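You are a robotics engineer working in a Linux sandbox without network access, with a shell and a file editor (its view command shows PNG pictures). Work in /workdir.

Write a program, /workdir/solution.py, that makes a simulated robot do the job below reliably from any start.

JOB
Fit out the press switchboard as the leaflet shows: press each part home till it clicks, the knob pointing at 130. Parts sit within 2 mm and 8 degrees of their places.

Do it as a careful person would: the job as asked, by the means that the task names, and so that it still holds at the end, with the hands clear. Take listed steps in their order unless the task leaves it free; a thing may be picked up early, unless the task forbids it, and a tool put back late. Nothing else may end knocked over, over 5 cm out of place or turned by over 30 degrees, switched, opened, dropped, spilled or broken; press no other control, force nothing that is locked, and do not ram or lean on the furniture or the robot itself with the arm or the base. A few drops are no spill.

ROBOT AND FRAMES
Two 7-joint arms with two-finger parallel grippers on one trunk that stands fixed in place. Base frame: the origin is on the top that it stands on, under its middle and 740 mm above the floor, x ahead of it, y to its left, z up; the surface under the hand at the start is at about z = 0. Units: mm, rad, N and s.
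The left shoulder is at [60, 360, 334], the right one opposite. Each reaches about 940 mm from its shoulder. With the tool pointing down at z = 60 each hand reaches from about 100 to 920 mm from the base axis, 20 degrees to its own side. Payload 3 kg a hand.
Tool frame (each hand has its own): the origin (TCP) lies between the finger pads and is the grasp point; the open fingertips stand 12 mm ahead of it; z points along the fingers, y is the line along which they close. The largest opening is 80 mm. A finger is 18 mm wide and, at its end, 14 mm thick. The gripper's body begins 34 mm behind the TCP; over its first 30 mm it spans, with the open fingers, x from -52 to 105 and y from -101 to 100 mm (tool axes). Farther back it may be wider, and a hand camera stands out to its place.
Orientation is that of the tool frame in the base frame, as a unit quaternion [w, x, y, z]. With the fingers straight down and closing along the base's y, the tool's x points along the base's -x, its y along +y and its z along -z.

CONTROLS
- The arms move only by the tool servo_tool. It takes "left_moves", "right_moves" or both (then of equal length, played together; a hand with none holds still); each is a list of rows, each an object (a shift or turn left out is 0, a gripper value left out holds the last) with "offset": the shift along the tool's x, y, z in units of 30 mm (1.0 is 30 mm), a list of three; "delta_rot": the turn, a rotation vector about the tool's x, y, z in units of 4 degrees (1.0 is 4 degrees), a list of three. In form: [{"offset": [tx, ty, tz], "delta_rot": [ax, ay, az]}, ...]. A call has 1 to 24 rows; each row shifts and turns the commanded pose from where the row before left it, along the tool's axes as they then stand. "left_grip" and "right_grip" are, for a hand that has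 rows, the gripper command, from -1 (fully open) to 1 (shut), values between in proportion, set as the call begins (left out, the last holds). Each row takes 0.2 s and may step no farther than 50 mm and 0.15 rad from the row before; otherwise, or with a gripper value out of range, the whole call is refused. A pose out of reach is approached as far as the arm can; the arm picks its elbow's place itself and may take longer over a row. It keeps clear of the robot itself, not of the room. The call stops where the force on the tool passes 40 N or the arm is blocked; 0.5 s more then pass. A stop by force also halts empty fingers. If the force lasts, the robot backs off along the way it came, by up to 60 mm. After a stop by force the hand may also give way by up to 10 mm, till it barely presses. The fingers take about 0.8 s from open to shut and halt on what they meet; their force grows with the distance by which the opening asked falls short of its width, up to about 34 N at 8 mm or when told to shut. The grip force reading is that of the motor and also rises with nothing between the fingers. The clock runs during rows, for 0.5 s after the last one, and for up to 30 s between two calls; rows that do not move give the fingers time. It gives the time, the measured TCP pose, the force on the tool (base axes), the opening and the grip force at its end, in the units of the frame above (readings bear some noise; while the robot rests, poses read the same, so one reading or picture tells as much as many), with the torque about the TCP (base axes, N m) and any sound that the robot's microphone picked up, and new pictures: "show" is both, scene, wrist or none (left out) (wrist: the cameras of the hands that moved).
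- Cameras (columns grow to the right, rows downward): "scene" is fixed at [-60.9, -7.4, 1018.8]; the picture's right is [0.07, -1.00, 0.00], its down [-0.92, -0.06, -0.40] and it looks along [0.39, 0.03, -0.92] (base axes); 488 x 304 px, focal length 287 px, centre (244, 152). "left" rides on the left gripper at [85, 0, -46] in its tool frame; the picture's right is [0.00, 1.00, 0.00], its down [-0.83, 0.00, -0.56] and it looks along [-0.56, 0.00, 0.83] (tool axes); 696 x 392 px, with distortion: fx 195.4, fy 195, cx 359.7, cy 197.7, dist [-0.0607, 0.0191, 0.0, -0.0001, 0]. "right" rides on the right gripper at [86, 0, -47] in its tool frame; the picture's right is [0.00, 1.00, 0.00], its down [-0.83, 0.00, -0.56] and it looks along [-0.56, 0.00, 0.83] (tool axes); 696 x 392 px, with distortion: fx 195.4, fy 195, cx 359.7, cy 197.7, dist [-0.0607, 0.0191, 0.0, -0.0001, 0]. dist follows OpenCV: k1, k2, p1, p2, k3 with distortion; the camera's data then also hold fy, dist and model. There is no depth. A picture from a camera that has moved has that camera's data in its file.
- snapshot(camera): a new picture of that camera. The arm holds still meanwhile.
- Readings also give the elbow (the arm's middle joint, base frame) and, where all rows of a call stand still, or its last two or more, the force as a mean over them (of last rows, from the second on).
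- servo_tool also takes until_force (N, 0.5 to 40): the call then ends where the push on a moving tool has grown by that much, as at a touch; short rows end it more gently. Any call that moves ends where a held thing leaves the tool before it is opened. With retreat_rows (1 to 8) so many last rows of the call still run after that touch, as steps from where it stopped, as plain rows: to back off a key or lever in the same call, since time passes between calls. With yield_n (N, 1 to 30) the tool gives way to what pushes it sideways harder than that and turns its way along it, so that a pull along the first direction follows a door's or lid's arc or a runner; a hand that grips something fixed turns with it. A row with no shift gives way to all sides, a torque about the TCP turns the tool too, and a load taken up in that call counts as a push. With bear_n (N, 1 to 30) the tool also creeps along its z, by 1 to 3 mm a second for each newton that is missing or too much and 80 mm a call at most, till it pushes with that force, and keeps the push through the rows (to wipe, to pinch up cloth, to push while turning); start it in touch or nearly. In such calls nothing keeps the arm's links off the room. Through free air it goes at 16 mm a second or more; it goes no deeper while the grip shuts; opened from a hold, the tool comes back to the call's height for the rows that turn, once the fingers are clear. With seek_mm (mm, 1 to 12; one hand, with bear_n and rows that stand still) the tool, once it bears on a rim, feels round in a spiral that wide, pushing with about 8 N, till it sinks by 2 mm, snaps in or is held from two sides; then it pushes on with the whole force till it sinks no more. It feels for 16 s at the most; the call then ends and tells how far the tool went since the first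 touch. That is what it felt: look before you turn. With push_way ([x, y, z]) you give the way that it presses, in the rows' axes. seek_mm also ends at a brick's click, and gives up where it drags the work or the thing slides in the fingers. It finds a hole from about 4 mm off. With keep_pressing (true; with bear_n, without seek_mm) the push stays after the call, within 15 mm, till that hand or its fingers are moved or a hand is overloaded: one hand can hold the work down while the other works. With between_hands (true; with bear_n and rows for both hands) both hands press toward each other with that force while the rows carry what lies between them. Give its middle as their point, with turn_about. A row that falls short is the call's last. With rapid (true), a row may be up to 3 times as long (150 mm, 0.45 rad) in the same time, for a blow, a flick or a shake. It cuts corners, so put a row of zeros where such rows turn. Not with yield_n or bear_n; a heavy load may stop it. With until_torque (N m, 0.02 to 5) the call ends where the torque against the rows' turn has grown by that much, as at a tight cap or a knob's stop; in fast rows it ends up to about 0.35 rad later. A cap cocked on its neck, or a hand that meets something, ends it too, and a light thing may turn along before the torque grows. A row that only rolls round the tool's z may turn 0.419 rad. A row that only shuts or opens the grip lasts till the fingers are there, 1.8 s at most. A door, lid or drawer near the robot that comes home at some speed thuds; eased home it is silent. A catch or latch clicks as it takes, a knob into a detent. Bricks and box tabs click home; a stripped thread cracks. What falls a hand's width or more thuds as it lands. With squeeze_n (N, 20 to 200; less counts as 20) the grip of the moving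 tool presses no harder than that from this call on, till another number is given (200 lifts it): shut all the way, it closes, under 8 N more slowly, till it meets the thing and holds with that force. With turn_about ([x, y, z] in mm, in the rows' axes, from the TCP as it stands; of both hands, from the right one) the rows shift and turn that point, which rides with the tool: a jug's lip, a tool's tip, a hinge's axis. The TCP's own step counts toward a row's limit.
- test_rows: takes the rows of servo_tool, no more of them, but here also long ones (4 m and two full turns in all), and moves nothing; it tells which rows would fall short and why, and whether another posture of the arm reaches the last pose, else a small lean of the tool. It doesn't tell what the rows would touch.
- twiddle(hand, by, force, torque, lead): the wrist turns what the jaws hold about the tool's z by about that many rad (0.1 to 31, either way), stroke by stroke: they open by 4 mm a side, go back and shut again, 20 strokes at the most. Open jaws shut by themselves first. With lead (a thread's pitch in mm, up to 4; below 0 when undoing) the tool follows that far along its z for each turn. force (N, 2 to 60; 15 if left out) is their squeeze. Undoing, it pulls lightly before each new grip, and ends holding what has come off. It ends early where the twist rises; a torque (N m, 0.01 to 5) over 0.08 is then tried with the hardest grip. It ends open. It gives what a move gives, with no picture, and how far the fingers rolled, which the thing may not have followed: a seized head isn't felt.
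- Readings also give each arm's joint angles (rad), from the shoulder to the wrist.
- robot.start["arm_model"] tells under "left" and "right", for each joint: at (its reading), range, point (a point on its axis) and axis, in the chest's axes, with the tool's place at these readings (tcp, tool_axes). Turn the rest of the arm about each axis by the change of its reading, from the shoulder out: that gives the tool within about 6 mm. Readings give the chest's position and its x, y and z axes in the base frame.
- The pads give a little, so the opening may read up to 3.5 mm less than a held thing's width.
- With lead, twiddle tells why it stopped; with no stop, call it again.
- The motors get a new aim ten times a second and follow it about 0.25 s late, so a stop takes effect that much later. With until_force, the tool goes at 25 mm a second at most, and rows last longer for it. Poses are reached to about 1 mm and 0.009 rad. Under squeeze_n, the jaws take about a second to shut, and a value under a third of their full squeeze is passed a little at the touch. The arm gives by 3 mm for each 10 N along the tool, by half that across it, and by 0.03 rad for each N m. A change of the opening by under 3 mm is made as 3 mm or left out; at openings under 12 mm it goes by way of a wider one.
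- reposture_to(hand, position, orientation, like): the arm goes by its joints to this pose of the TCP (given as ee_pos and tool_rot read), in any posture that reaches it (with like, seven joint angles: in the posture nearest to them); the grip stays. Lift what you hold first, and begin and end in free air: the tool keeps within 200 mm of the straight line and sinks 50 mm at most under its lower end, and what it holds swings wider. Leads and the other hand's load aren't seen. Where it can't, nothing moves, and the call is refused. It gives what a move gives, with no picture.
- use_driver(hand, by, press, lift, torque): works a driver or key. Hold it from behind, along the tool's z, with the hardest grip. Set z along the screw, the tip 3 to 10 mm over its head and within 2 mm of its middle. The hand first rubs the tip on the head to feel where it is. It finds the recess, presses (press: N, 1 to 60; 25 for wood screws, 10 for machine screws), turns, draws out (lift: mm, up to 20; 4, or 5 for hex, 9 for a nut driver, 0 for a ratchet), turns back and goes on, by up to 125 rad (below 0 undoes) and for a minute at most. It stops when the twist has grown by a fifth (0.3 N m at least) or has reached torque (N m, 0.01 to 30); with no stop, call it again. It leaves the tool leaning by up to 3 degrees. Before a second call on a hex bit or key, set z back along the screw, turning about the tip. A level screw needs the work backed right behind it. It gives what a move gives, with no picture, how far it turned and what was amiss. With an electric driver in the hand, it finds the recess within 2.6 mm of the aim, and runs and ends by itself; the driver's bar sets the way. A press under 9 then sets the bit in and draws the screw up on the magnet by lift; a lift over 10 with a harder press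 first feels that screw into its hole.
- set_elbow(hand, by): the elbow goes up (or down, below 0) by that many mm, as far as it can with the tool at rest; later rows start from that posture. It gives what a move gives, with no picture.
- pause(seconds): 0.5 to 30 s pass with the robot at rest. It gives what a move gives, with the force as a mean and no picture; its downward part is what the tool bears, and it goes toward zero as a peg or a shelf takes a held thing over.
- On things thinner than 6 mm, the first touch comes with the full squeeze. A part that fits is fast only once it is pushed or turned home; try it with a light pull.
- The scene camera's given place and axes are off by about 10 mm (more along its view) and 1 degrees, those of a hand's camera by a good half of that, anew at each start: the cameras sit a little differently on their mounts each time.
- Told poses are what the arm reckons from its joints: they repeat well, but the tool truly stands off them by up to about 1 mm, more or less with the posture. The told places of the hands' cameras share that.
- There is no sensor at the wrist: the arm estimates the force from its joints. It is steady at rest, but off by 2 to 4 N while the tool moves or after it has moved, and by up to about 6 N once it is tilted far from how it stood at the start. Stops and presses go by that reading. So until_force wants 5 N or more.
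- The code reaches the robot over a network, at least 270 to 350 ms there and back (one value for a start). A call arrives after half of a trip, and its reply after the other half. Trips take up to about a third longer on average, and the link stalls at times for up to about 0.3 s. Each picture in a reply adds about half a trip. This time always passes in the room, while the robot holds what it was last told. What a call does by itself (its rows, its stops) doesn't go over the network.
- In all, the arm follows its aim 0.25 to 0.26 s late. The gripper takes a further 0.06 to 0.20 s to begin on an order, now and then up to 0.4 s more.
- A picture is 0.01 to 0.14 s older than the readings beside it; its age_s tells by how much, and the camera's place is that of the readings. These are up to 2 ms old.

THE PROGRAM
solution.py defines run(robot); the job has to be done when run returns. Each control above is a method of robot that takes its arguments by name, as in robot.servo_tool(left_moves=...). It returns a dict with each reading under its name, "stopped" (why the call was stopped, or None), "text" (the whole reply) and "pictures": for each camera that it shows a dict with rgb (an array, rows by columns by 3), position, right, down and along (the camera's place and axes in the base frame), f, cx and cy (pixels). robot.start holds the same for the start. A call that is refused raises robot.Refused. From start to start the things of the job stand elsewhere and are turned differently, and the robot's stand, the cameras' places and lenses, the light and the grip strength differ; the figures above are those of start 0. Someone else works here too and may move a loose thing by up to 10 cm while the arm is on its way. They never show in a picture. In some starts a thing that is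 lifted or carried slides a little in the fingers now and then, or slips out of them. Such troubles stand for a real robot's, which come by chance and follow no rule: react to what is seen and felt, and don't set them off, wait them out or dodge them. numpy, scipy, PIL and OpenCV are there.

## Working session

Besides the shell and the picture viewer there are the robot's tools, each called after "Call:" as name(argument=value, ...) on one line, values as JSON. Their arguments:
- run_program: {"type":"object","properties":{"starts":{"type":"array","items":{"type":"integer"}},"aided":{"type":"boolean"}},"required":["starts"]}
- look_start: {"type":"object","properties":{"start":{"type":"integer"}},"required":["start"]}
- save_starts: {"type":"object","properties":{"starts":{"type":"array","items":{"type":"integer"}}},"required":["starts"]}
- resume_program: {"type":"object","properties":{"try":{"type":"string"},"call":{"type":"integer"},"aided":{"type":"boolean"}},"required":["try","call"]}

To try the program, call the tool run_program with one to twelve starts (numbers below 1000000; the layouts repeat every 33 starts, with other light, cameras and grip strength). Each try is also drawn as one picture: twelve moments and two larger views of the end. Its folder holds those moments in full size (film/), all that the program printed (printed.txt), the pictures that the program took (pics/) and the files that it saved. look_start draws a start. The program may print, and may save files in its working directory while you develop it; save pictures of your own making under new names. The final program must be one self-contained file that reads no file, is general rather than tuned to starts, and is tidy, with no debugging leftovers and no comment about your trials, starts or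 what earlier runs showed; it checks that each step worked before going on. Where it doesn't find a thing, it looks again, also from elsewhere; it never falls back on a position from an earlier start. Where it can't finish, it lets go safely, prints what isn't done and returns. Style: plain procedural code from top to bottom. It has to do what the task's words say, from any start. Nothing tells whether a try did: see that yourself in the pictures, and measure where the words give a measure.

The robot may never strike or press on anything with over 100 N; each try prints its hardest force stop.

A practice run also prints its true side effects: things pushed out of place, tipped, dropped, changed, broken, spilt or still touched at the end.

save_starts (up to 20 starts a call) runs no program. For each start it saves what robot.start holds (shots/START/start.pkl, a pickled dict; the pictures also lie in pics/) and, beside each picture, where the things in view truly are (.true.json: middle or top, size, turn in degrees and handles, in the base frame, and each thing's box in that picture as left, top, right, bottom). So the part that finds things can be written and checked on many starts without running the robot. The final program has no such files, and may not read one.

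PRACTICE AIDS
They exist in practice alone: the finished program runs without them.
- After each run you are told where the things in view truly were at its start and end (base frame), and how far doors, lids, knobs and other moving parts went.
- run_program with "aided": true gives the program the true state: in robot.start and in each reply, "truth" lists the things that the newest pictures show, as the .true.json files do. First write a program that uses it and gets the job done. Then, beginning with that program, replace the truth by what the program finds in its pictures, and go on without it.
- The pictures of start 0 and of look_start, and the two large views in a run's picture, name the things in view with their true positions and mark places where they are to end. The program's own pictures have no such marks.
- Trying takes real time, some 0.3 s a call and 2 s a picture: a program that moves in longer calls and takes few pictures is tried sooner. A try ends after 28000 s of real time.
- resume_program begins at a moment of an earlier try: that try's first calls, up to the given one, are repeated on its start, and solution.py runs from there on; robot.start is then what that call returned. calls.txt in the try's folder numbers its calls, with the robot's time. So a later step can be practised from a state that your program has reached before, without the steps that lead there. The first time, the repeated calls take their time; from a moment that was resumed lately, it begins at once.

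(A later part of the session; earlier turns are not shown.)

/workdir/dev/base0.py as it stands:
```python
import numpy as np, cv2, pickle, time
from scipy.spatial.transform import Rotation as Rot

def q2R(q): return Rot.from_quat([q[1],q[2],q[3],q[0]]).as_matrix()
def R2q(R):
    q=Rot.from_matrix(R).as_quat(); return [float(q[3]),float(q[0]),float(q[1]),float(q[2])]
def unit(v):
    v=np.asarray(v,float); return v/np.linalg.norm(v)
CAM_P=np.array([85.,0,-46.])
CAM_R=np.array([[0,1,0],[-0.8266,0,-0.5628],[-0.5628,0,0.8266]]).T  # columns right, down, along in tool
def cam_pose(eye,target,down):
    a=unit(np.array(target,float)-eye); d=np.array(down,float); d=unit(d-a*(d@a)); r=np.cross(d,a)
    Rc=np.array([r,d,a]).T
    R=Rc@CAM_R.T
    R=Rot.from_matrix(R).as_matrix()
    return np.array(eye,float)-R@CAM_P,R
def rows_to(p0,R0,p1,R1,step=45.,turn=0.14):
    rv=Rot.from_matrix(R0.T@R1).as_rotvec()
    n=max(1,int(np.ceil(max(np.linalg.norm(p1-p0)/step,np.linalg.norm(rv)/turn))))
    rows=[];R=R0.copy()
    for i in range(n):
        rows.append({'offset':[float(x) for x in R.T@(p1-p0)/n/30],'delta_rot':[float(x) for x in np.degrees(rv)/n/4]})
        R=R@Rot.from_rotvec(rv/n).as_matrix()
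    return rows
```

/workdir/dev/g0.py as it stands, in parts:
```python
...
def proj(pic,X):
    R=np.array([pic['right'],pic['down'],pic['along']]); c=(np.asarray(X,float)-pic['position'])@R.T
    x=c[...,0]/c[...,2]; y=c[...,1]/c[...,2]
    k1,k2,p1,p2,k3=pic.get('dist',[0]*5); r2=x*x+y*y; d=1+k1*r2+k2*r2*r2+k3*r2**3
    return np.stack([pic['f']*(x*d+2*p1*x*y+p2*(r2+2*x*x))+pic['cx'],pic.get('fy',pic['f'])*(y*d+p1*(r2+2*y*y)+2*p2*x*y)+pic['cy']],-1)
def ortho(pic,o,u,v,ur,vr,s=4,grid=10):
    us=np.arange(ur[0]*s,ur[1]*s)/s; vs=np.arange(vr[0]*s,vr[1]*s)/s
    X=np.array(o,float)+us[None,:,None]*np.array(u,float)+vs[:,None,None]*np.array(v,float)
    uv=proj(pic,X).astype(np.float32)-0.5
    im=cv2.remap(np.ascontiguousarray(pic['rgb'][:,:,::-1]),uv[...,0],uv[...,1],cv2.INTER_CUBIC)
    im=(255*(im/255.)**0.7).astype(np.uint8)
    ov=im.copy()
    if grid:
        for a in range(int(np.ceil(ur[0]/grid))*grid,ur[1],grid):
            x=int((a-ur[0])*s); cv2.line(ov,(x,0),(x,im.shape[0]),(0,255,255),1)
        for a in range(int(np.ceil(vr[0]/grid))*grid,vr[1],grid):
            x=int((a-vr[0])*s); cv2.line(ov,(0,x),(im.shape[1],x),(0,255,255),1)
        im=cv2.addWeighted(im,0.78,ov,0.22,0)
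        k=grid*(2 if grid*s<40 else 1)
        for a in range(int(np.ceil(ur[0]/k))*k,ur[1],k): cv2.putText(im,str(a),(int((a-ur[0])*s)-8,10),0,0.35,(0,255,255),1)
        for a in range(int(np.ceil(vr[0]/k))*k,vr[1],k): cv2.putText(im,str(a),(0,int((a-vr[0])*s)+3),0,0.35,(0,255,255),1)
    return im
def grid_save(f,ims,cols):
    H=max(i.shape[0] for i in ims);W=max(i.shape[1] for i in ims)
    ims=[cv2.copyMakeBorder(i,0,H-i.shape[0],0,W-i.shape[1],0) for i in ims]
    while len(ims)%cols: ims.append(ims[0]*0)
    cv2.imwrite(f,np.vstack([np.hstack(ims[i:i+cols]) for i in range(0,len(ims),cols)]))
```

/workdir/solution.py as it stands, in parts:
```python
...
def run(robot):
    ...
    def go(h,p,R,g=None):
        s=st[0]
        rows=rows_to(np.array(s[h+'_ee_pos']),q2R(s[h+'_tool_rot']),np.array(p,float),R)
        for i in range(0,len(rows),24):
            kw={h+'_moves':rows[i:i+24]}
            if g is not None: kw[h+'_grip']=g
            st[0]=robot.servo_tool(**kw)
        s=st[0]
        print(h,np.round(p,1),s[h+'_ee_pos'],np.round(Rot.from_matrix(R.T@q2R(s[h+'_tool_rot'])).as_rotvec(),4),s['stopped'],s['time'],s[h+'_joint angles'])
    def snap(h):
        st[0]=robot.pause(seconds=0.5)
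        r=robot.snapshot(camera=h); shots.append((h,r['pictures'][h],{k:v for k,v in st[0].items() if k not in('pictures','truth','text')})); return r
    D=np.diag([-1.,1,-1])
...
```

View /workdir/tmp/a.png

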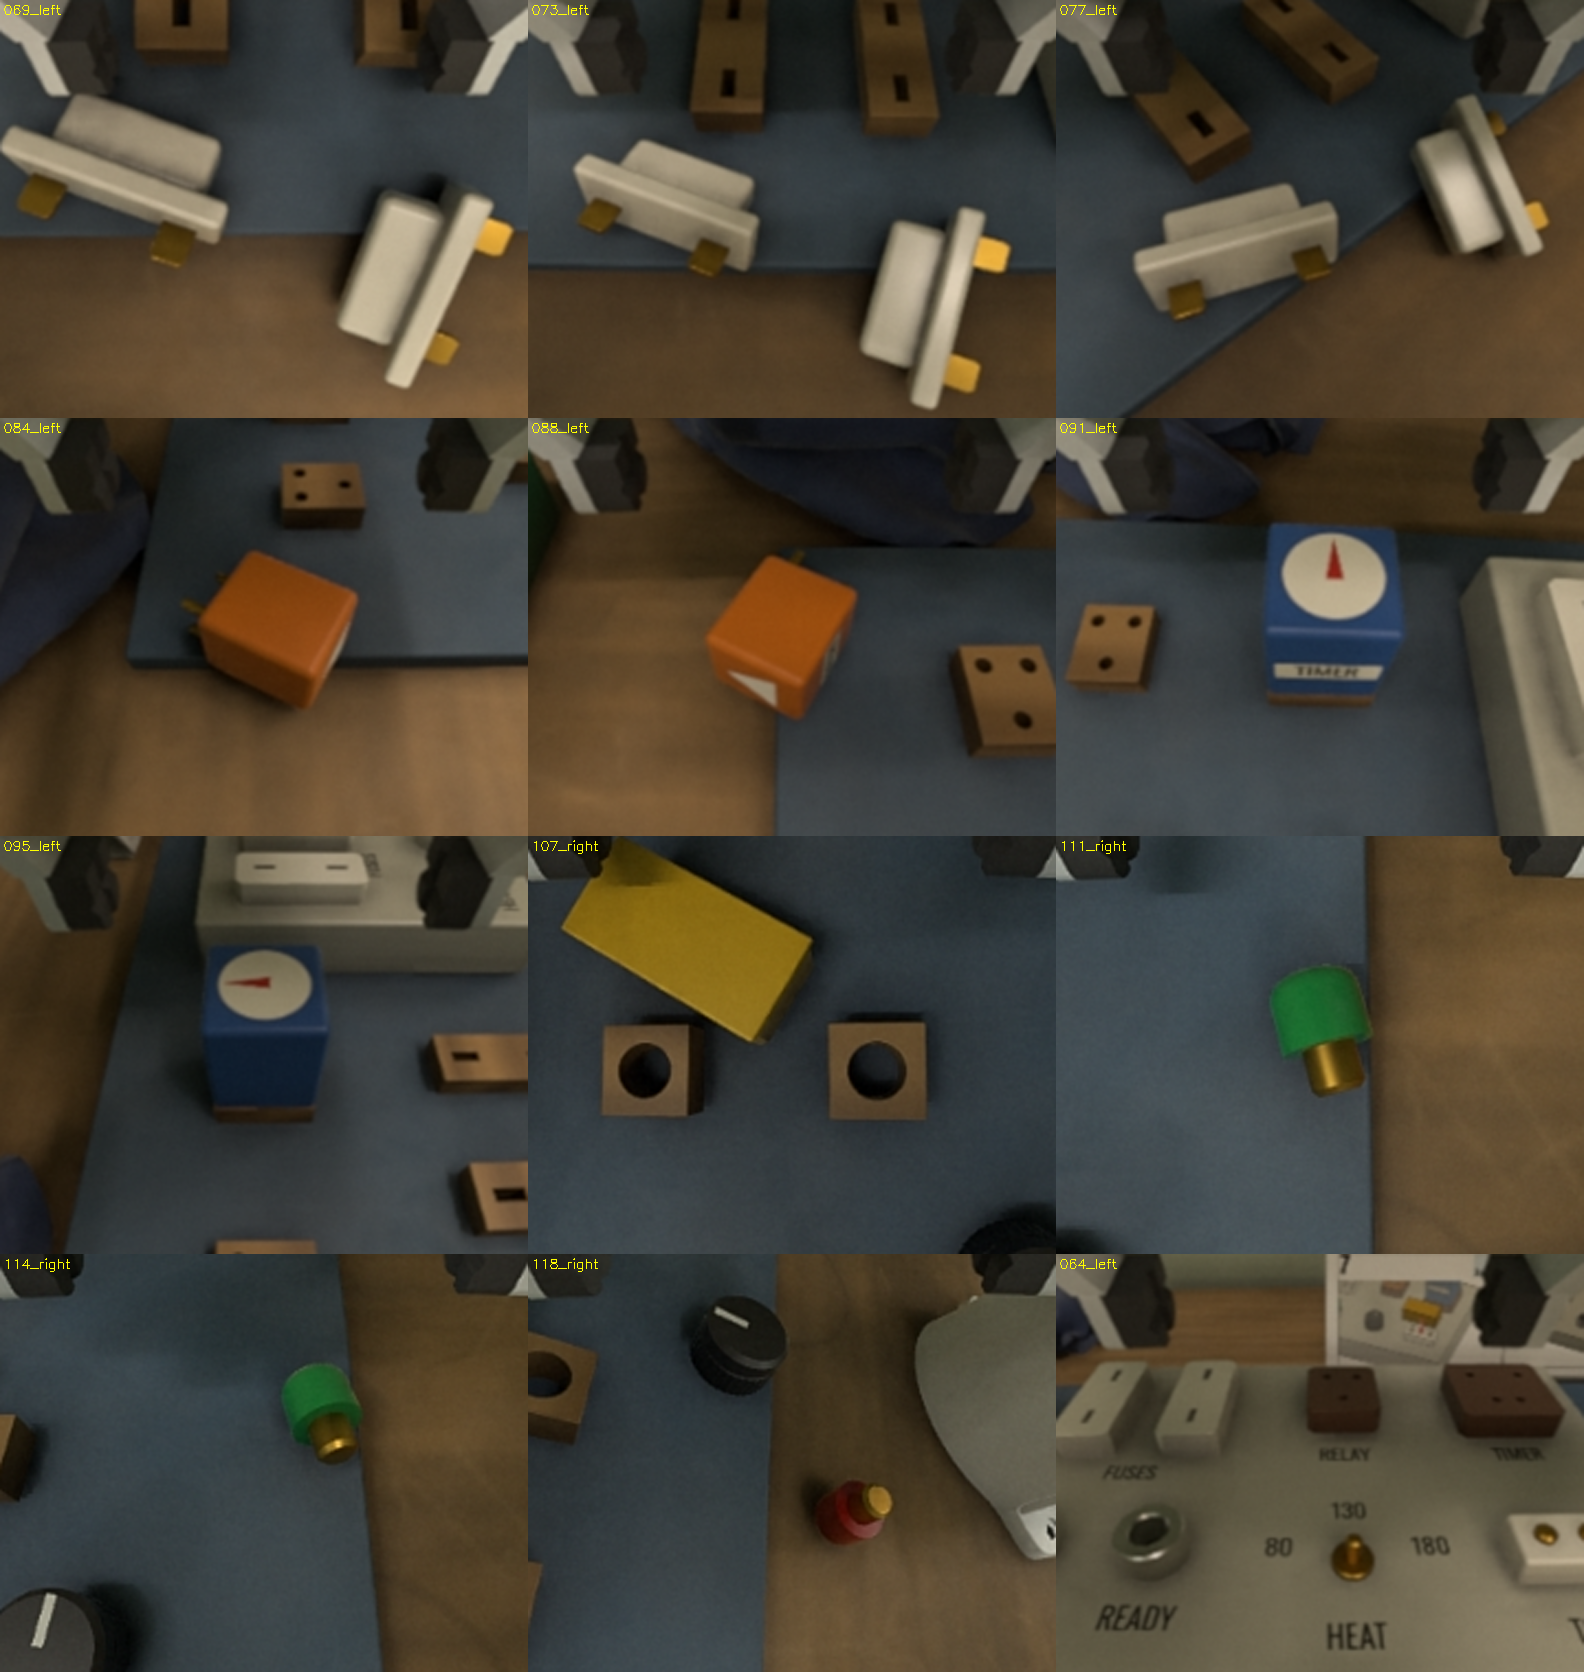

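```bash
cd /workdir; cat > tmp/t.py <<'EOF'
import sys; sys.path.insert(0,'/workdir/dev')
from g0 import *
S=pickle.load(open('runs/005_start0/shots.pkl','rb'))
for i,(h,pic,st) in enumerate(S): print(i,h,pic['position'],pic['along'])
ims=[]
for i,z in [(9,61),(22,61)]:
    h,pic,st=S[i]
    ims.append(ortho(pic,[365,-20,z],[0,-1,0],[-1,0,0],(-150,150),(-105,105),4))
grid_save('tmp/a.png',ims,1)
EOF
python3 tmp/t.py
```

```text
0 right [ 379.5 -191.1  290.7] [6.e-04 1.e+00 3.e-04]
1 right [ 379.5 -191.2  290.7] [7.e-04 1.e+00 3.e-04]
2 right [ 378.8 -111.8  290.3] [4.e-04 1.e+00 2.e-04]
3 right [ 379.7 -192.1  290.6] [1.e-03 1.e+00 3.e-04]
4 right [ 379.  -111.7  290.5] [8.e-04 1.e+00 3.e-04]
5 right [ 379.8 -121.4  220. ] [-4.000e-04  9.919e-01  1.274e-01]
6 left [295.2 121.1 294.5] [ 5.633e-01 -3.000e-04 -8.263e-01]
7 right [ 379.9 -121.3  220. ] [-5.000e-04  9.919e-01  1.273e-01]
8 left [337.7  47.9 295.7] [ 0.2811  0.4836 -0.8289]
9 left [364.6 -18.9 208.4] [ 8.4e-03 -9.0e-04 -1.0e+00]
10 left [301.3  60.3 160.6] [ 0.5812 -0.0691 -0.8108]
11 left [300.1 -89.3 159.9] [ 0.5866  0.0684 -0.807 ]
12 left [366.3 119.5 189.4] [-0.0022 -0.6513 -0.7587]
13 left [230.8 -19.5 169.3] [ 7.495e-01  5.000e-04 -6.621e-01]
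14 left [230.3 231.  128.9] [ 0.0034 -0.0435 -0.9991]
15 left [191.3 230.7 139.7] [ 0.3796 -0.0414 -0.9243]
16 left [193.1 282.9 135. ] [ 0.3295 -0.3515 -0.8763]
17 left [233.3 295.  137.9] [ 0.3075 -0.2789 -0.9097]
18 left [449.6 430.1 140. ] [ 0.0081 -0.5287 -0.8488]
19 left [371.7 354.5 140.1] [ 0.5551 -0.0102 -0.8317]
20 left [350.9 200.1 179.2] [ 0.4705 -0.0613 -0.8803]
21 left [425.7 289.6 179.3] [-0.0075 -0.5768 -0.8169]
22 right [365.  -20.1 211.5] [ 0.0019 -0.0042 -1.    ]
23 right [ 365.  -161.1  192.7] [ 0.0036  0.6464 -0.763 ]
24 right [ 298.9 -269.8  141.5] [ 0.078   0.0857 -0.9933]
25 right [ 298.6 -379.7  131.4] [ 0.1085 -0.0622 -0.9921]
26 right [ 239.1 -370.   142.8] [ 4.431e-01 -1.000e-04 -8.965e-01]
27 right [ 289.3 -209.7  140.9] [-0.4476 -0.456  -0.7693]
```

View /workdir/tmp/a.png

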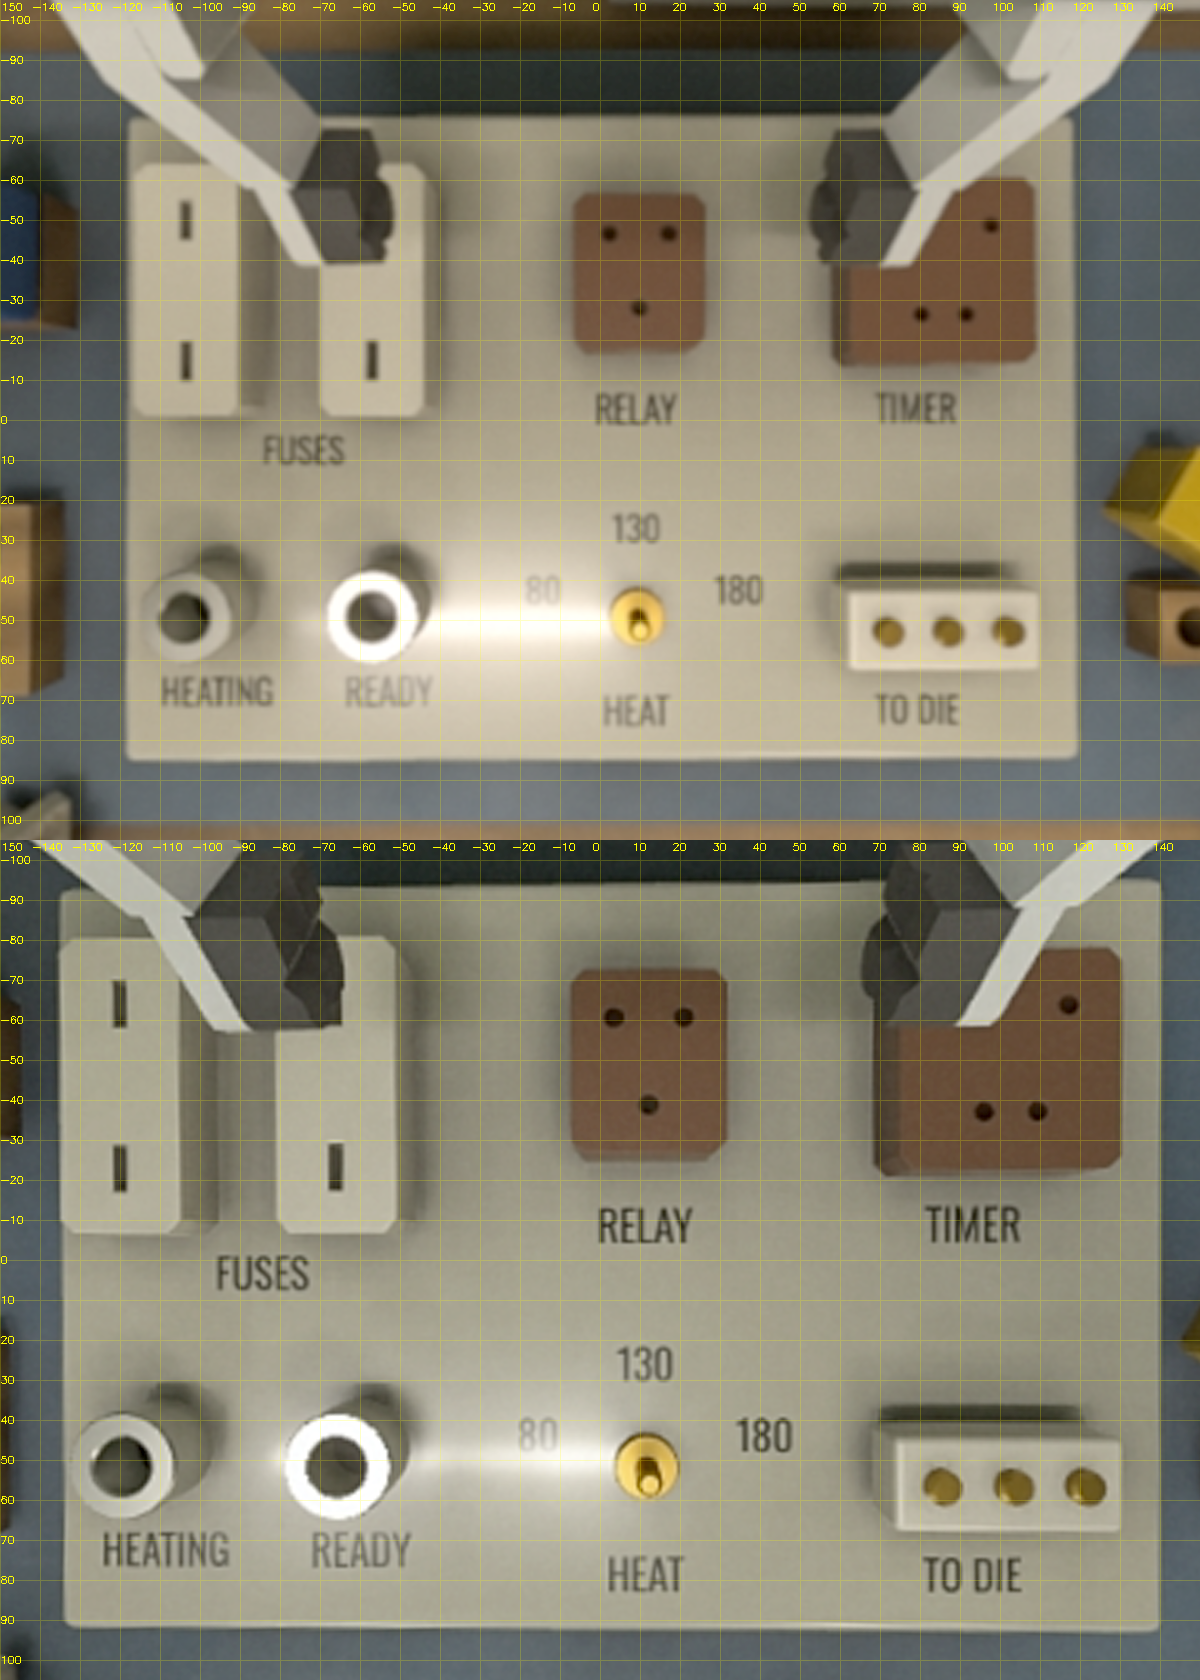

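```bash
cd /workdir; cat > tmp/ba.py <<'EOF'
import sys; sys.path.insert(0,'/workdir/dev')
from g0 import *
from scipy.optimize import least_squares
S=pickle.load(open('runs/005_start0/shots.pkl','rb'))
def fix(pic,d):
    R=np.array([pic['right'],pic['down'],pic['along']]).T
    R=Rot.from_matrix(R).as_matrix()
    R2=R@Rot.from_rotvec(d[3:6]/100).as_matrix(); p=dict(pic)
    p.update(position=pic['position']+R@d[:3],right=R2[:,0],down=R2[:,1],along=R2[:,2]); return p
uv=[(-120,-64),(-120,-23),(-66,-64),(-66,-23),(3.5,-60.5),(21,-60.5),(12,-39),(88,-64),(117,-64),(96,-37),(109,-37)]
X0=np.array([[365-v*.95,-20-(u-2)*.95,69] for u,v in uv])
views=[9,10,11,12,13,22,23]
he={'left':np.array([0,0,-20.,0,0,0]),'right':np.array([0,0,0.,0,0,0])}
def blobs(pic):
    g=(pic['rgb'].astype(np.float32)/255).mean(2)**2.2
    bg=cv2.morphologyEx(g,cv2.MORPH_CLOSE,np.ones((11,11)))
    d=1-g/bg
    n,l,st,c=cv2.connectedComponentsWithStats((d>0.45).astype(np.uint8))
    out=[]
    for i in range(1,n):
        if 4<st[i,4]<120:
            m=cv2.dilate((l==i).astype(np.uint8),np.ones((3,3)))>0; ys,xs=np.nonzero(m); w=np.clip(d[m]-0.15,0,0.6)
            out.append([xs@w/w.sum(),ys@w/w.sum()])
    return np.array(out)
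B={i:blobs(S[i][1]) for i in views}
X=X0.copy()
for it,thr in enumerate([9,6,3,2,1.5]):
    obs=[]
    for i in views:
        p=proj(fix(S[i][1],he[S[i][0]]),X)
        D=B[i][None]-p[:,None]
        # common shift
        best=max((d for d in D.reshape(-1,2) if np.hypot(*d)<thr*2.5),key=lambda d:np.exp(-(np.linalg.norm(D-d,axis=2).min(1)/3)**2).sum())
        E=np.linalg.norm(D-best,axis=2)
        for k in range(len(X)):
            if E[k].min()<min(thr,5): obs.append((i,k,B[i][E[k].argmin()]))
    def res(x):
        H={'left':x[:6],'right':x[6:12]}; P=x[12:45].reshape(-1,3); N=x[45:].reshape(-1,6)
        pics={i:fix(S[i][1],H[S[i][0]]+N[j]) for j,i in enumerate(views)}
        r=[(proj(pics[i],P[k])-o)/0.2 for i,k,o in obs]
        return np.concatenate(r+[x[:12]/np.array([6,6,15,1,1,1]*2),(N/np.array([.4,.4,.4,.05,.05,.05])).ravel()])
    x=np.concatenate([he['left'],he['right'],X.ravel(),np.zeros(6*len(views))])
    r=least_squares(res,x,loss='soft_l1'); x=r.x
    he={'left':x[:6],'right':x[6:12]};X=x[12:45].reshape(-1,3)
    print(len(obs),np.sqrt(np.mean(r.fun[:2*len(obs)]**2))*.2,he)
np.set_printoptions(suppress=True,precision=2)
print(X-[365,-20,0]); print(x[45:].reshape(-1,6))
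pickle.dump(he,open('tmp/he0.pkl','wb'))
for h in he: print(h,CAM_P+CAM_R@he[h][:3])
EOF
python3 tmp/ba.py
```

```text
69 0.07079952387985074 {'left': array([ 9.25408167e-01,  3.68744801e+00, -1.59286299e+01, -1.08847938e+00,
        6.63021805e-03,  1.90588316e-01]), 'right': array([-0.83507728,  0.03641599,  7.84081737,  0.02960431,  1.13983229,
        0.18355996])}
70 0.07087818013891653 {'left': array([ 9.42144543e-01,  3.65835775e+00, -1.59170482e+01, -1.09387246e+00,
       -1.73314859e-03,  2.07038636e-01]), 'right': array([-0.83100205,  0.01456104,  7.86884783,  0.02110704,  1.14370837,
        0.2001285 ])}
70 0.07087816431091948 {'left': array([ 9.42147088e-01,  3.65835439e+00, -1.59170434e+01, -1.09387552e+00,
       -1.73327083e-03,  2.07039001e-01]), 'right': array([-0.83100037,  0.01456748,  7.86885195,  0.02110956,  1.14370819,
        0.20012917])}
70 0.07087818001965986 {'left': array([ 9.42139006e-01,  3.65834948e+00, -1.59170430e+01, -1.09387384e+00,
       -1.73294045e-03,  2.07038354e-01]), 'right': array([-0.83100204,  0.01455524,  7.86885283,  0.02110655,  1.14370835,
        0.20012804])}
70 0.07087816564472424 {'left': array([ 9.42142327e-01,  3.65835173e+00, -1.59170460e+01, -1.09387482e+00,
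       -1.73286053e-03,  2.07038950e-01]), 'right': array([-0.8310014 ,  0.01455431,  7.86885143,  0.02110604,  1.14370919,
        0.20012861])}
[[  58.99  111.98   65.63]
 [  21.06  111.99   65.41]
 [  58.91   61.89   65.65]
 [  21.12   61.87   65.48]
 [  55.14   -2.24   65.82]
 [  55.1   -18.17   65.85]
 [  35.06  -10.19   65.76]
 [  57.07  -79.12   66.03]
 [  57.16 -105.16   65.99]
 [  33.17  -86.19   65.89]
 [  33.17  -98.2    65.91]]
[[-0.12 -0.05  0.09  0.   -0.01  0.01]
 [-0.02 -0.17 -0.09  0.01 -0.    0.01]
 [ 0.    0.09  0.13 -0.01 -0.    0.  ]
 [ 0.04  0.48  0.04 -0.01  0.01 -0.01]
 [ 0.11 -0.19 -0.17  0.01  0.   -0.01]
 [ 0.57 -0.05  0.12  0.    0.02 -0.01]
 [-0.59  0.05 -0.12 -0.   -0.02  0.01]]
left [ 90.93   0.94 -61.22]
right [ 80.56  -0.83 -39.5 ]
```

```bash
cd /workdir; cat >> dev/g0.py <<'EOF'
def fix(pic,d):
    R=np.array([pic['right'],pic['down'],pic['along']]).T
    R=Rot.from_matrix(R).as_matrix()
    R2=R@Rot.from_rotvec(d[3:6]/100).as_matrix(); p=dict(pic)
    p.update(position=pic['position']+R@d[:3],right=R2[:,0],down=R2[:,1],along=R2[:,2]); return p
EOF
sed -i 's/astype(np.float32)-0.5/astype(np.float32)/' dev/g0.py
cat > tmp/t.py <<'EOF'
import sys; sys.path.insert(0,'/workdir/dev')
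from g0 import *
S=pickle.load(open('runs/005_start0/shots.pkl','rb'))
he=pickle.load(open('tmp/he0.pkl','rb'))
P=[fix(p,he[h]) for h,p,st in S]
o=lambda i,z,ur,vr,s=5:ortho(P[i],[365,-20,z],[0,-1,0],[-1,0,0],ur,vr,s)
a=np.vstack([o(22,66,(-150,150),(-90,0)),o(22,52,(-150,150),(0,105))])
b=np.vstack([o(22,z,(-150,150),(25,75)) for z in (64,68)]+[o(13,z,(-150,150),(25,75)) for z in (64,68)])
cv2.imwrite('tmp/a.png',np.vstack([a,b]))
EOF
python3 tmp/t.py
```

```text
(no output)
```

View /workdir/tmp/a.png

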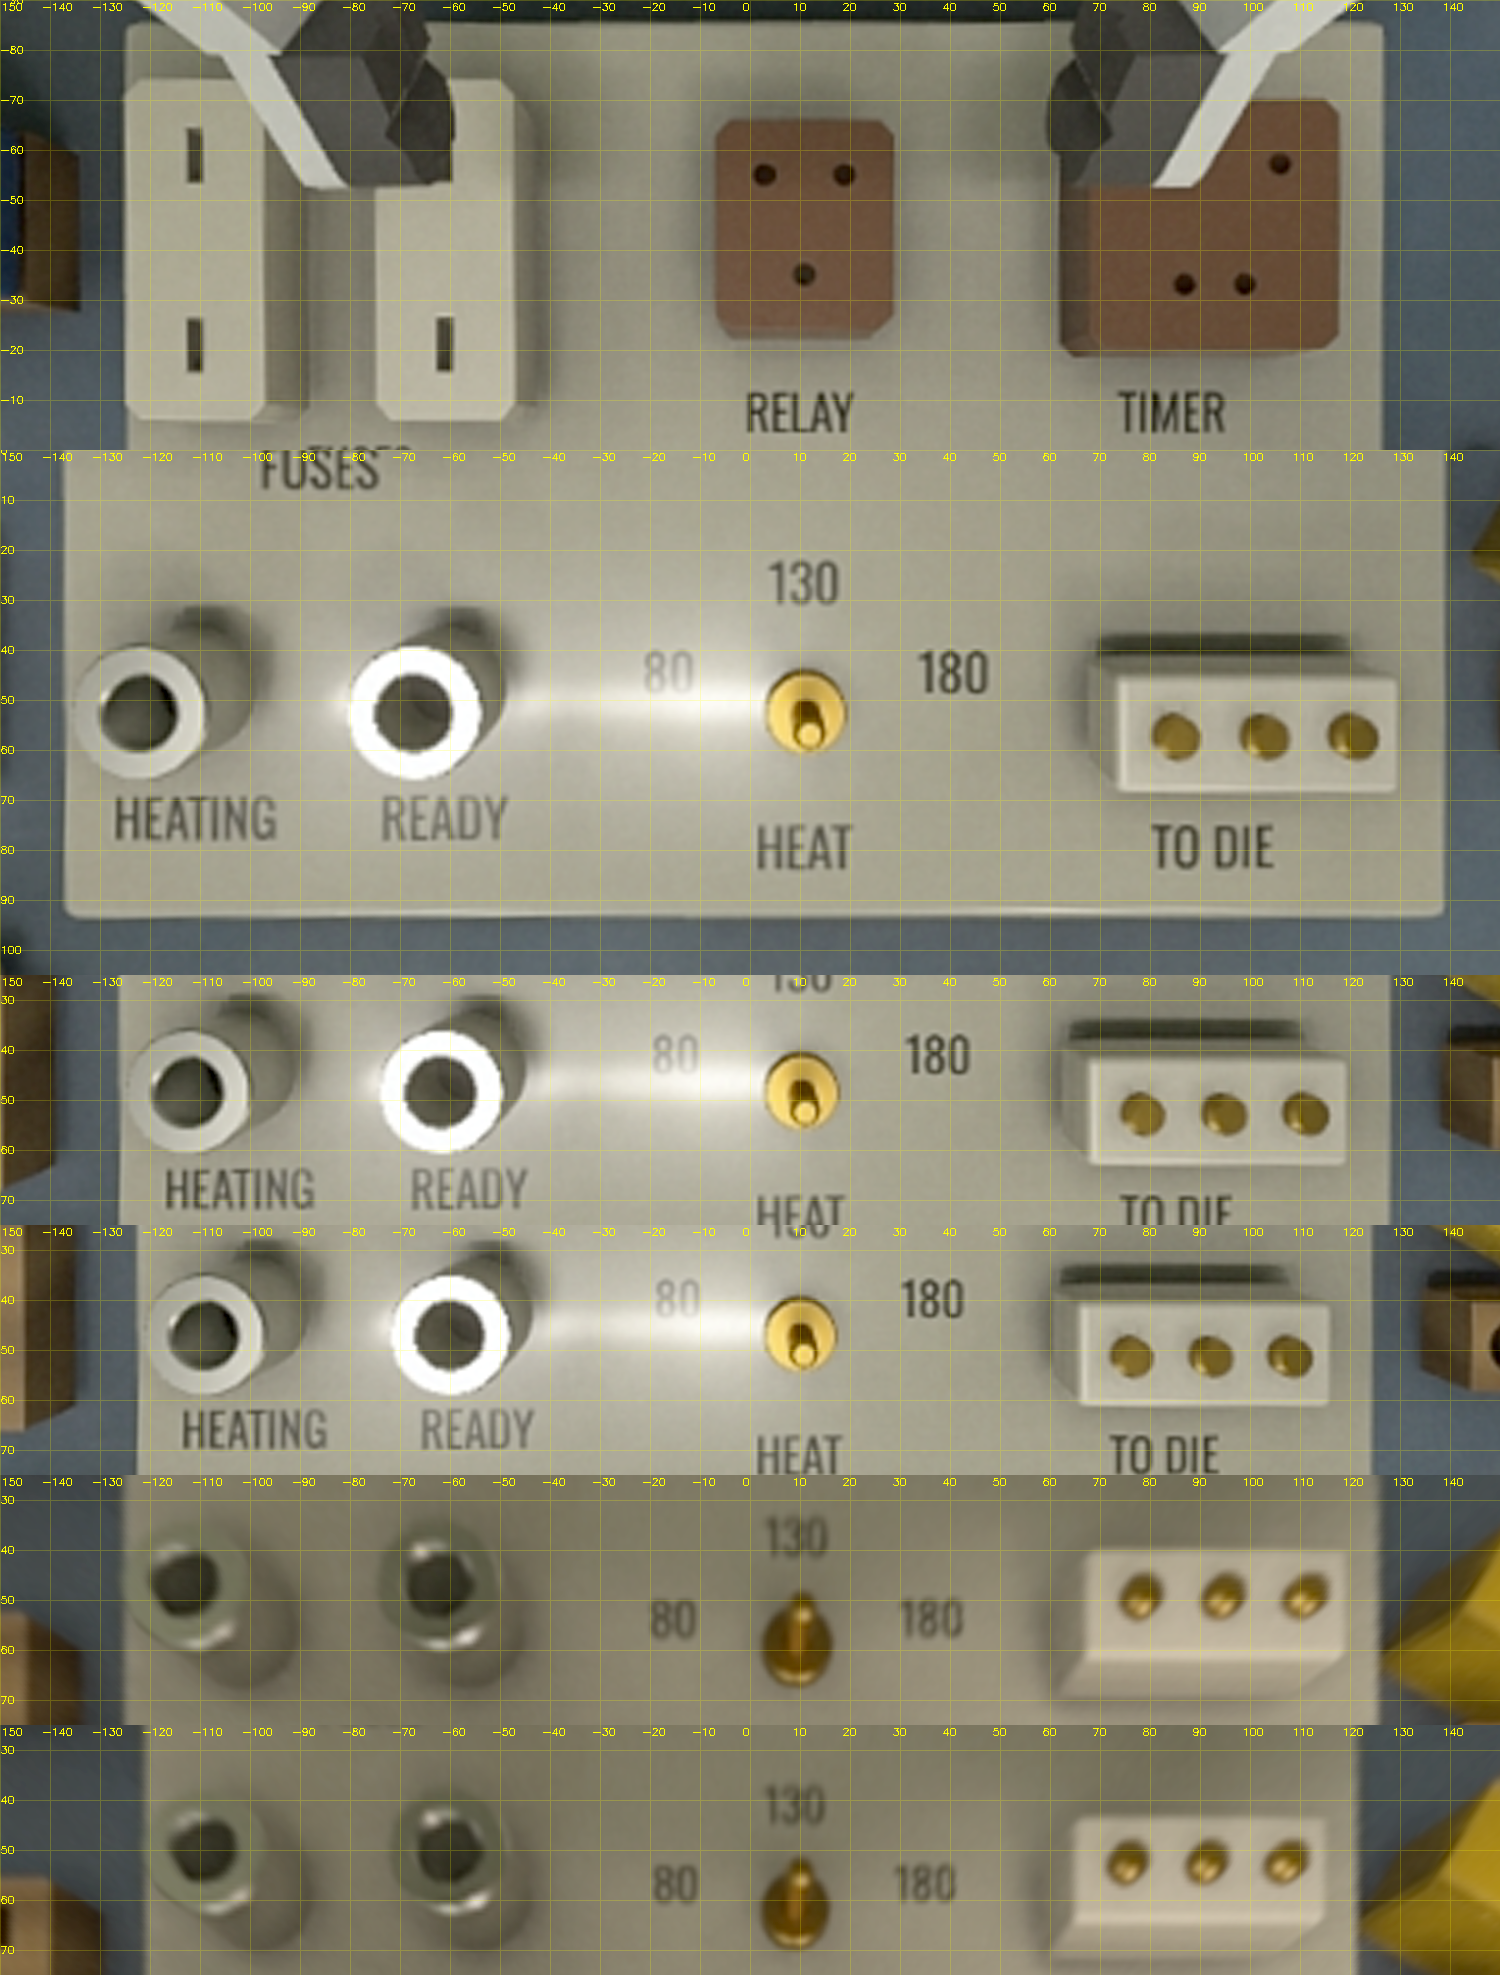

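```bash
cd /workdir
cat >> dev/g0.py <<'EOF'
def Rz(a): c,s=np.cos(a),np.sin(a); return np.array([[c,-s,0],[s,c,0],[0,0,1.]])
def Ry(a): c,s=np.cos(a),np.sin(a); return np.array([[c,0,s],[0,1.,0],[-s,0,c]])
def fk(h,q):
    q=np.array(q,float)*([-1,1,-1,1,-1,1,-1] if h=='left' else 1)
    p=np.array([60,360 if h=='left' else -360,334.]); R=Rz(q[0])@Ry(q[1])@Rz(q[2]); p=p+R@[82.5,0,316]
    R=R@Ry(q[3]); p=p+R@[-82.5,0,384]; R=R@Rz(q[4])@Ry(q[5]); p=p+R@[-88,0,207]; return p,R@Rz(q[6])
class X:
    def __init__(s,robot): s.r=robot; s.st=robot.start; s.shots=[]
    def pose(s,h): return np.array(s.st[h+'_ee_pos']),q2R(s.st[h+'_tool_rot'])
    def rep(s,h,tag):
        t=s.st; extra={k:v for k,v in t.items() if not k.startswith(('left_','right_','chest','text','truth','pictures','time','stopped','left joints','right joints'))}
        print(tag,'t',t['time'],t[h+'_ee_pos'],'F',t[h+'_force'],'w',t[h+'_gripper_width'],t[h+'_grasp_force'],t['stopped'],extra)
    def go(s,h,p,R,g=None,step=45.,tag='go',**k):
        rows=rows_to(*s.pose(h),np.array(p,float),R,step)
        for i in range(0,len(rows),24):
            kw={h+'_moves':rows[i:i+24]}
            if g is not None: kw[h+'_grip']=g
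            s.st=s.r.servo_tool(**kw,**k)
        s.rep(h,tag)
    def still(s,h,n=1,g=None,tag='still',**k):
        kw={h+'_moves':[{}]*n}
        if g is not None: kw[h+'_grip']=g
        s.st=s.r.servo_tool(**kw,**k); s.rep(h,tag)
    def snap(s,h):
        r=s.r.snapshot(camera=h); s.shots.append((h,r['pictures'][h],{k:v for k,v in s.st.items() if k not in('pictures','text')}))
        pickle.dump(s.shots,open('shots.pkl','wb'))
    def truth(s,n): print([(t['centre'],t['yaw'],t['tilt']) for t in s.st['truth'] if n in t['name']])
D=np.diag([-1.,1,-1])
EOF
python3 - <<'EOF'
import sys; sys.path.insert(0,'/workdir/dev')
from g0 import *
S=pickle.load(open('runs/005_start0/shots.pkl','rb'))
for h,p,st in S[::3]:
    a,R=fk(h,st[h+'_joint angles']); print(h,np.round(a-st[h+'_ee_pos'],1),np.round(Rot.from_matrix(R.T@q2R(st[h+'_tool_rot'])).as_rotvec(),4))
EOF
(cat dev/base0.py; tail -n +3 dev/g0.py) > dev/x0.py; cp dev/x0.py solution.py; cat >> solution.py <<'EOF'
def run(robot):
    x=X(robot); h='left'
    q=[0.4,0.2,0.0,2.2,0.0,0.74,0.4]; p,R=fk(h,q)
    x.st=robot.reposture_to(hand=h,position=list(p),orientation=R2q(R),like=q); x.rep(h,'rep'); print(p,x.st[h+'_joint angles'])
    q=[1.2,0.5,-0.9,2.2,0.8,0.74,-1.4]; p,R=fk(h,q)
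    x.st=robot.reposture_to(hand=h,position=list(p),orientation=R2q(R),like=q); x.rep(h,'rep'); print(p,x.st[h+'_joint angles'])
    for i in range(4): x.still(h); print(x.st[h+'_joint angles'])
    for i in range(6):
        x.st=robot.servo_tool(left_moves=[{'offset':[0,0,1/30*(-1)**i]}]); x.rep(h,'z1'); print(x.st[h+'_joint angles'])
    q=[0.4,0.2,0.0,2.2,0.0,0.74,0.4]
    x.st=robot.reposture_to(hand=h,position=[425,190,150],orientation=R2q(D),like=q); x.rep(h,'rep'); print(x.st[h+'_joint angles'])
    x.go(h,[425,190,72],D,step=20); x.snap(h)
    x.still(h,g=1); x.snap(h)
    x.go(h,[425,190,110],D,step=10); x.snap(h); x.truth('timer')
    x.go(h,[425,100,200],D); x.go(h,[400,0,200],D)
    x.go('right',*cam_pose([400,-190,170],[400,0,170],[0,0,1])); x.snap('right')
    x.go(h,[400,0,200],Rz(-1.57)@D); x.snap('right')
    x.go(h,[400,0,200],D)
    x.go('right',[400,-350,300],D)
    x.go(h,[410,-112,160],D)
    # seated: body bottom at 66 -> tcp 112; pins touch at ~123
    for dx,dy in [(0,0),(0,0),(0.7,0),(0,0.7),(1.5,0),(0,-1.5),(2.5,0)]:
        x.go(h,[410+dx,-112+dy,127],D,step=10,tag=f'over {dx},{dy}')
        if dx==dy==0: x.snap(h)
        x.go(h,[410+dx,-112+dy,117],D,step=1,until_force=8,tag='   down'); x.truth('timer')
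    x.still(h,n=10,bear_n=25,seek_mm=4,tag='seek'); print(x.st['text']); x.truth('timer')
    x.snap(h)
    x.still(h,g=-1); x.go(h,[410,-112,160],D); x.snap(h); x.truth('timer')
EOF
```

```text
right [ 0.1  0.1 -0. ] [ 0.0012  0.0002 -0.0009]
right [ 0.8 -0.7  0.2] [-0.0013  0.0008 -0.002 ]
left [-0.3  0.3 -0.5] [ 0.001  -0.0019 -0.0009]
left [ 0.5 -0.4 -0. ] [-0.0005  0.0007  0.0001]
left [ 0.5 -0.5  0.4] [0.002  0.0007 0.0005]
left [-0.4 -0.1  0. ] [-0.0002 -0.     -0.0004]
left [-0.  -0.2  0.1] [-0.0012 -0.001  -0.0003]
left [ 0.3 -0.4  0.1] [-0.0013  0.0002 -0.0014]
right [-0.7 -0.3 -0.1] [ 0.0011 -0.0014 -0.0005]
right [-0.  -0.   0.1] [-0.002   0.0008  0.0002]
```

Call:
run_program(starts=[0], aided=true)

```text
start 0: the program ran to its end; ended at 81 s after 49 calls; force stops 0; side effects: none; picture: runs/006_start0/film.png
truly, at the start (base frame, mm): fuse carrier middle [212.0, 181.0, 20.0], turned 131.0 degrees; fuse carrier middle [242.0, 266.0, 24.0], turned -20.0 degrees; heater relay middle [451.0, 354.0, 27.0], turned 76.0 degrees; press timer middle [425.0, 190.0, 49.0], turned -90.0 degrees; red pilot lamp middle [191.0, -266.0, 15.0], turned -10.0 degrees; green pilot lamp middle [312.0, -387.0, 23.0], turned -62.0 degrees; heat knob middle [244.0, -317.0, 22.0], turned -95.0 degrees; terminal cover middle [334.0, -232.0, 23.0], turned 59.0 degrees; switchboard leaflet middle [620.0, -235.0, 133.0], turned -91.0 degrees; blue work shorts middle [626.0, 319.0, 33.0], its own corners (two of the hem, then the upper outer ends) [[574.0, 328.0, 1.0], [579.0, 211.0, 1.0], [687.0, 197.0, 3.0], [714.0, 346.0, 3.0]], the middle of its top edge [642.0, 241.0, 1.0], 18% lying open; press switchboard middle [365.0, -20.0, 41.0],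 turned -90.0 degrees
truly, at the end (base frame, mm): fuse carrier middle [212.0, 181.0, 20.0], turned 131.0 degrees; fuse carrier middle [242.0, 266.0, 24.0], turned -20.0 degrees; heater relay middle [451.0, 354.0, 27.0], turned 76.0 degrees; press timer middle [410.0, -112.0, 89.0], turned -90.0 degrees; red pilot lamp middle [191.0, -266.0, 15.0], turned -10.0 degrees; green pilot lamp middle [312.0, -387.0, 23.0], turned -62.0 degrees; heat knob middle [244.0, -317.0, 22.0], turned -95.0 degrees; terminal cover middle [334.0, -232.0, 23.0], turned 59.0 degrees; press switchboard middle [365.0, -20.0, 41.0], turned -90.0 degrees; electrical parts board middle [365.0, -20.0, 13.0], turned -90.0 degrees; switchboard leaflet middle [620.0, -235.0, 133.0], turned -91.0 degrees
2 [410.3, -111.9, 118.2] F [-0.7, 0.5, -3.9] w 43.7 34.3 stopped in row 8 (left hand): the force on the tool changed by as much as was asked; the commanded pose now lies on the row's line, as far along as the tool got {}
[([410.0, -112.0, 95.0], -90.0, 0)]
over 0,-1.5 t 65.1 [411.5, -113.3, 128.7] F [0.5, 0.6, -0.6] w 43.7 33.5 None {}
   down t 68.0 [410.4, -112.6, 121.5] F [-1.5, 1.6, 0.9] w 43.7 33.9 stopped in row 10 (left hand): the force on the tool changed by as much as was asked; the commanded pose now lies on the row's line, as far along as the tool got {}
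[([410.0, -112.0, 99.0], -90.0, 1)]
over 2.5,0 t 68.9 [412.4, -112.6, 127.1] F [0.0, -1.2, -2.4] w 43.7 34.0 None {}
   down t 71.9 [412.3, -112.4, 122.6] F [0.2, 1.7, 0.1] w 43.7 34.1 stopped in row 11 (left hand): the force on the tool changed by as much as was asked; the commanded pose now lies on the row's line, as far along as the tool got {}
[([412.0, -112.0, 100.0], -90.0, 0)]
seek t 77.7 [410.0, -112.3, 111.4] F [-0.2, 1.1, 2.5] w 43.7 33.9 stopped in row 10 (left hand): it sank and bears again, or is held from two sides; the commanded pose is now the measured one {'the left tool went since the first touch': [-2.3, 0.8, -11.0], 'heard': 'snap'}
time: 77.7
left_ee_pos: [410.0, -112.3, 111.4]
left_tool_rot: [0.001, 0.0, 1.0, -0.001]
left_force: [-0.2, 1.1, 2.5]
left_mean force: [-0.11, 1.49, 8.1]
left_wrist_torque: [-0.1, -0.18, -0.02]
left_gripper_width: 43.7
left_grasp_force: 33.9
left_joint angles: [0.707, 0.454, 0.225, 2.08, -0.169, 0.62, 1.049]
left_elbow: [208.1, 208.9, 583.2]
right_ee_pos: [400.9, -350.7, 299.7]
right_tool_rot: [-0.002, 0.0, 1.0, 0.002]
right_force: [0.2, 2.0, -0.5]
right_mean force: [0.19, 2.08, -0.57]
right_wrist_torque: [-0.29, -0.05, -0.21]
right_gripper_width: 80.0
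right_grasp_force: 0.0
right_joint angles: [-0.187, -0.63, 0.208, 2.742, 0.147, 1.03, -0.094]
right_elbow: [-56.1, -320.9, 637.0]
left joints allow a turn about the tool's z of: [5.236, -1.745]
the left tool went since the first touch: [-2.3, 0.8, -11.0]
chest position: [-0.1, -0.0, 333.9]
chest axes: [[1.0, 0.0, 0.0], [0.0, 1.0, 0.0], [0.0, 0.0, 1.0]]
heard: snap
stopped in row 10 (left hand): it sank and bears again, or is held from two sides; the commanded pose is now the measured one
[([410.0, -112.0, 89.0], -90.0, 0)]
still t 79.6 [410.0, -112.3, 111.3] F [0.2, 0.6, 0.9] w 80.0 0.0 None {}
go t 80.8 [409.7, -111.9, 159.8] F [0.4, -0.1, 0.7] w 80.0 0.2 None {}
[([410.0, -112.0, 89.0], -90.0, 0)]
```

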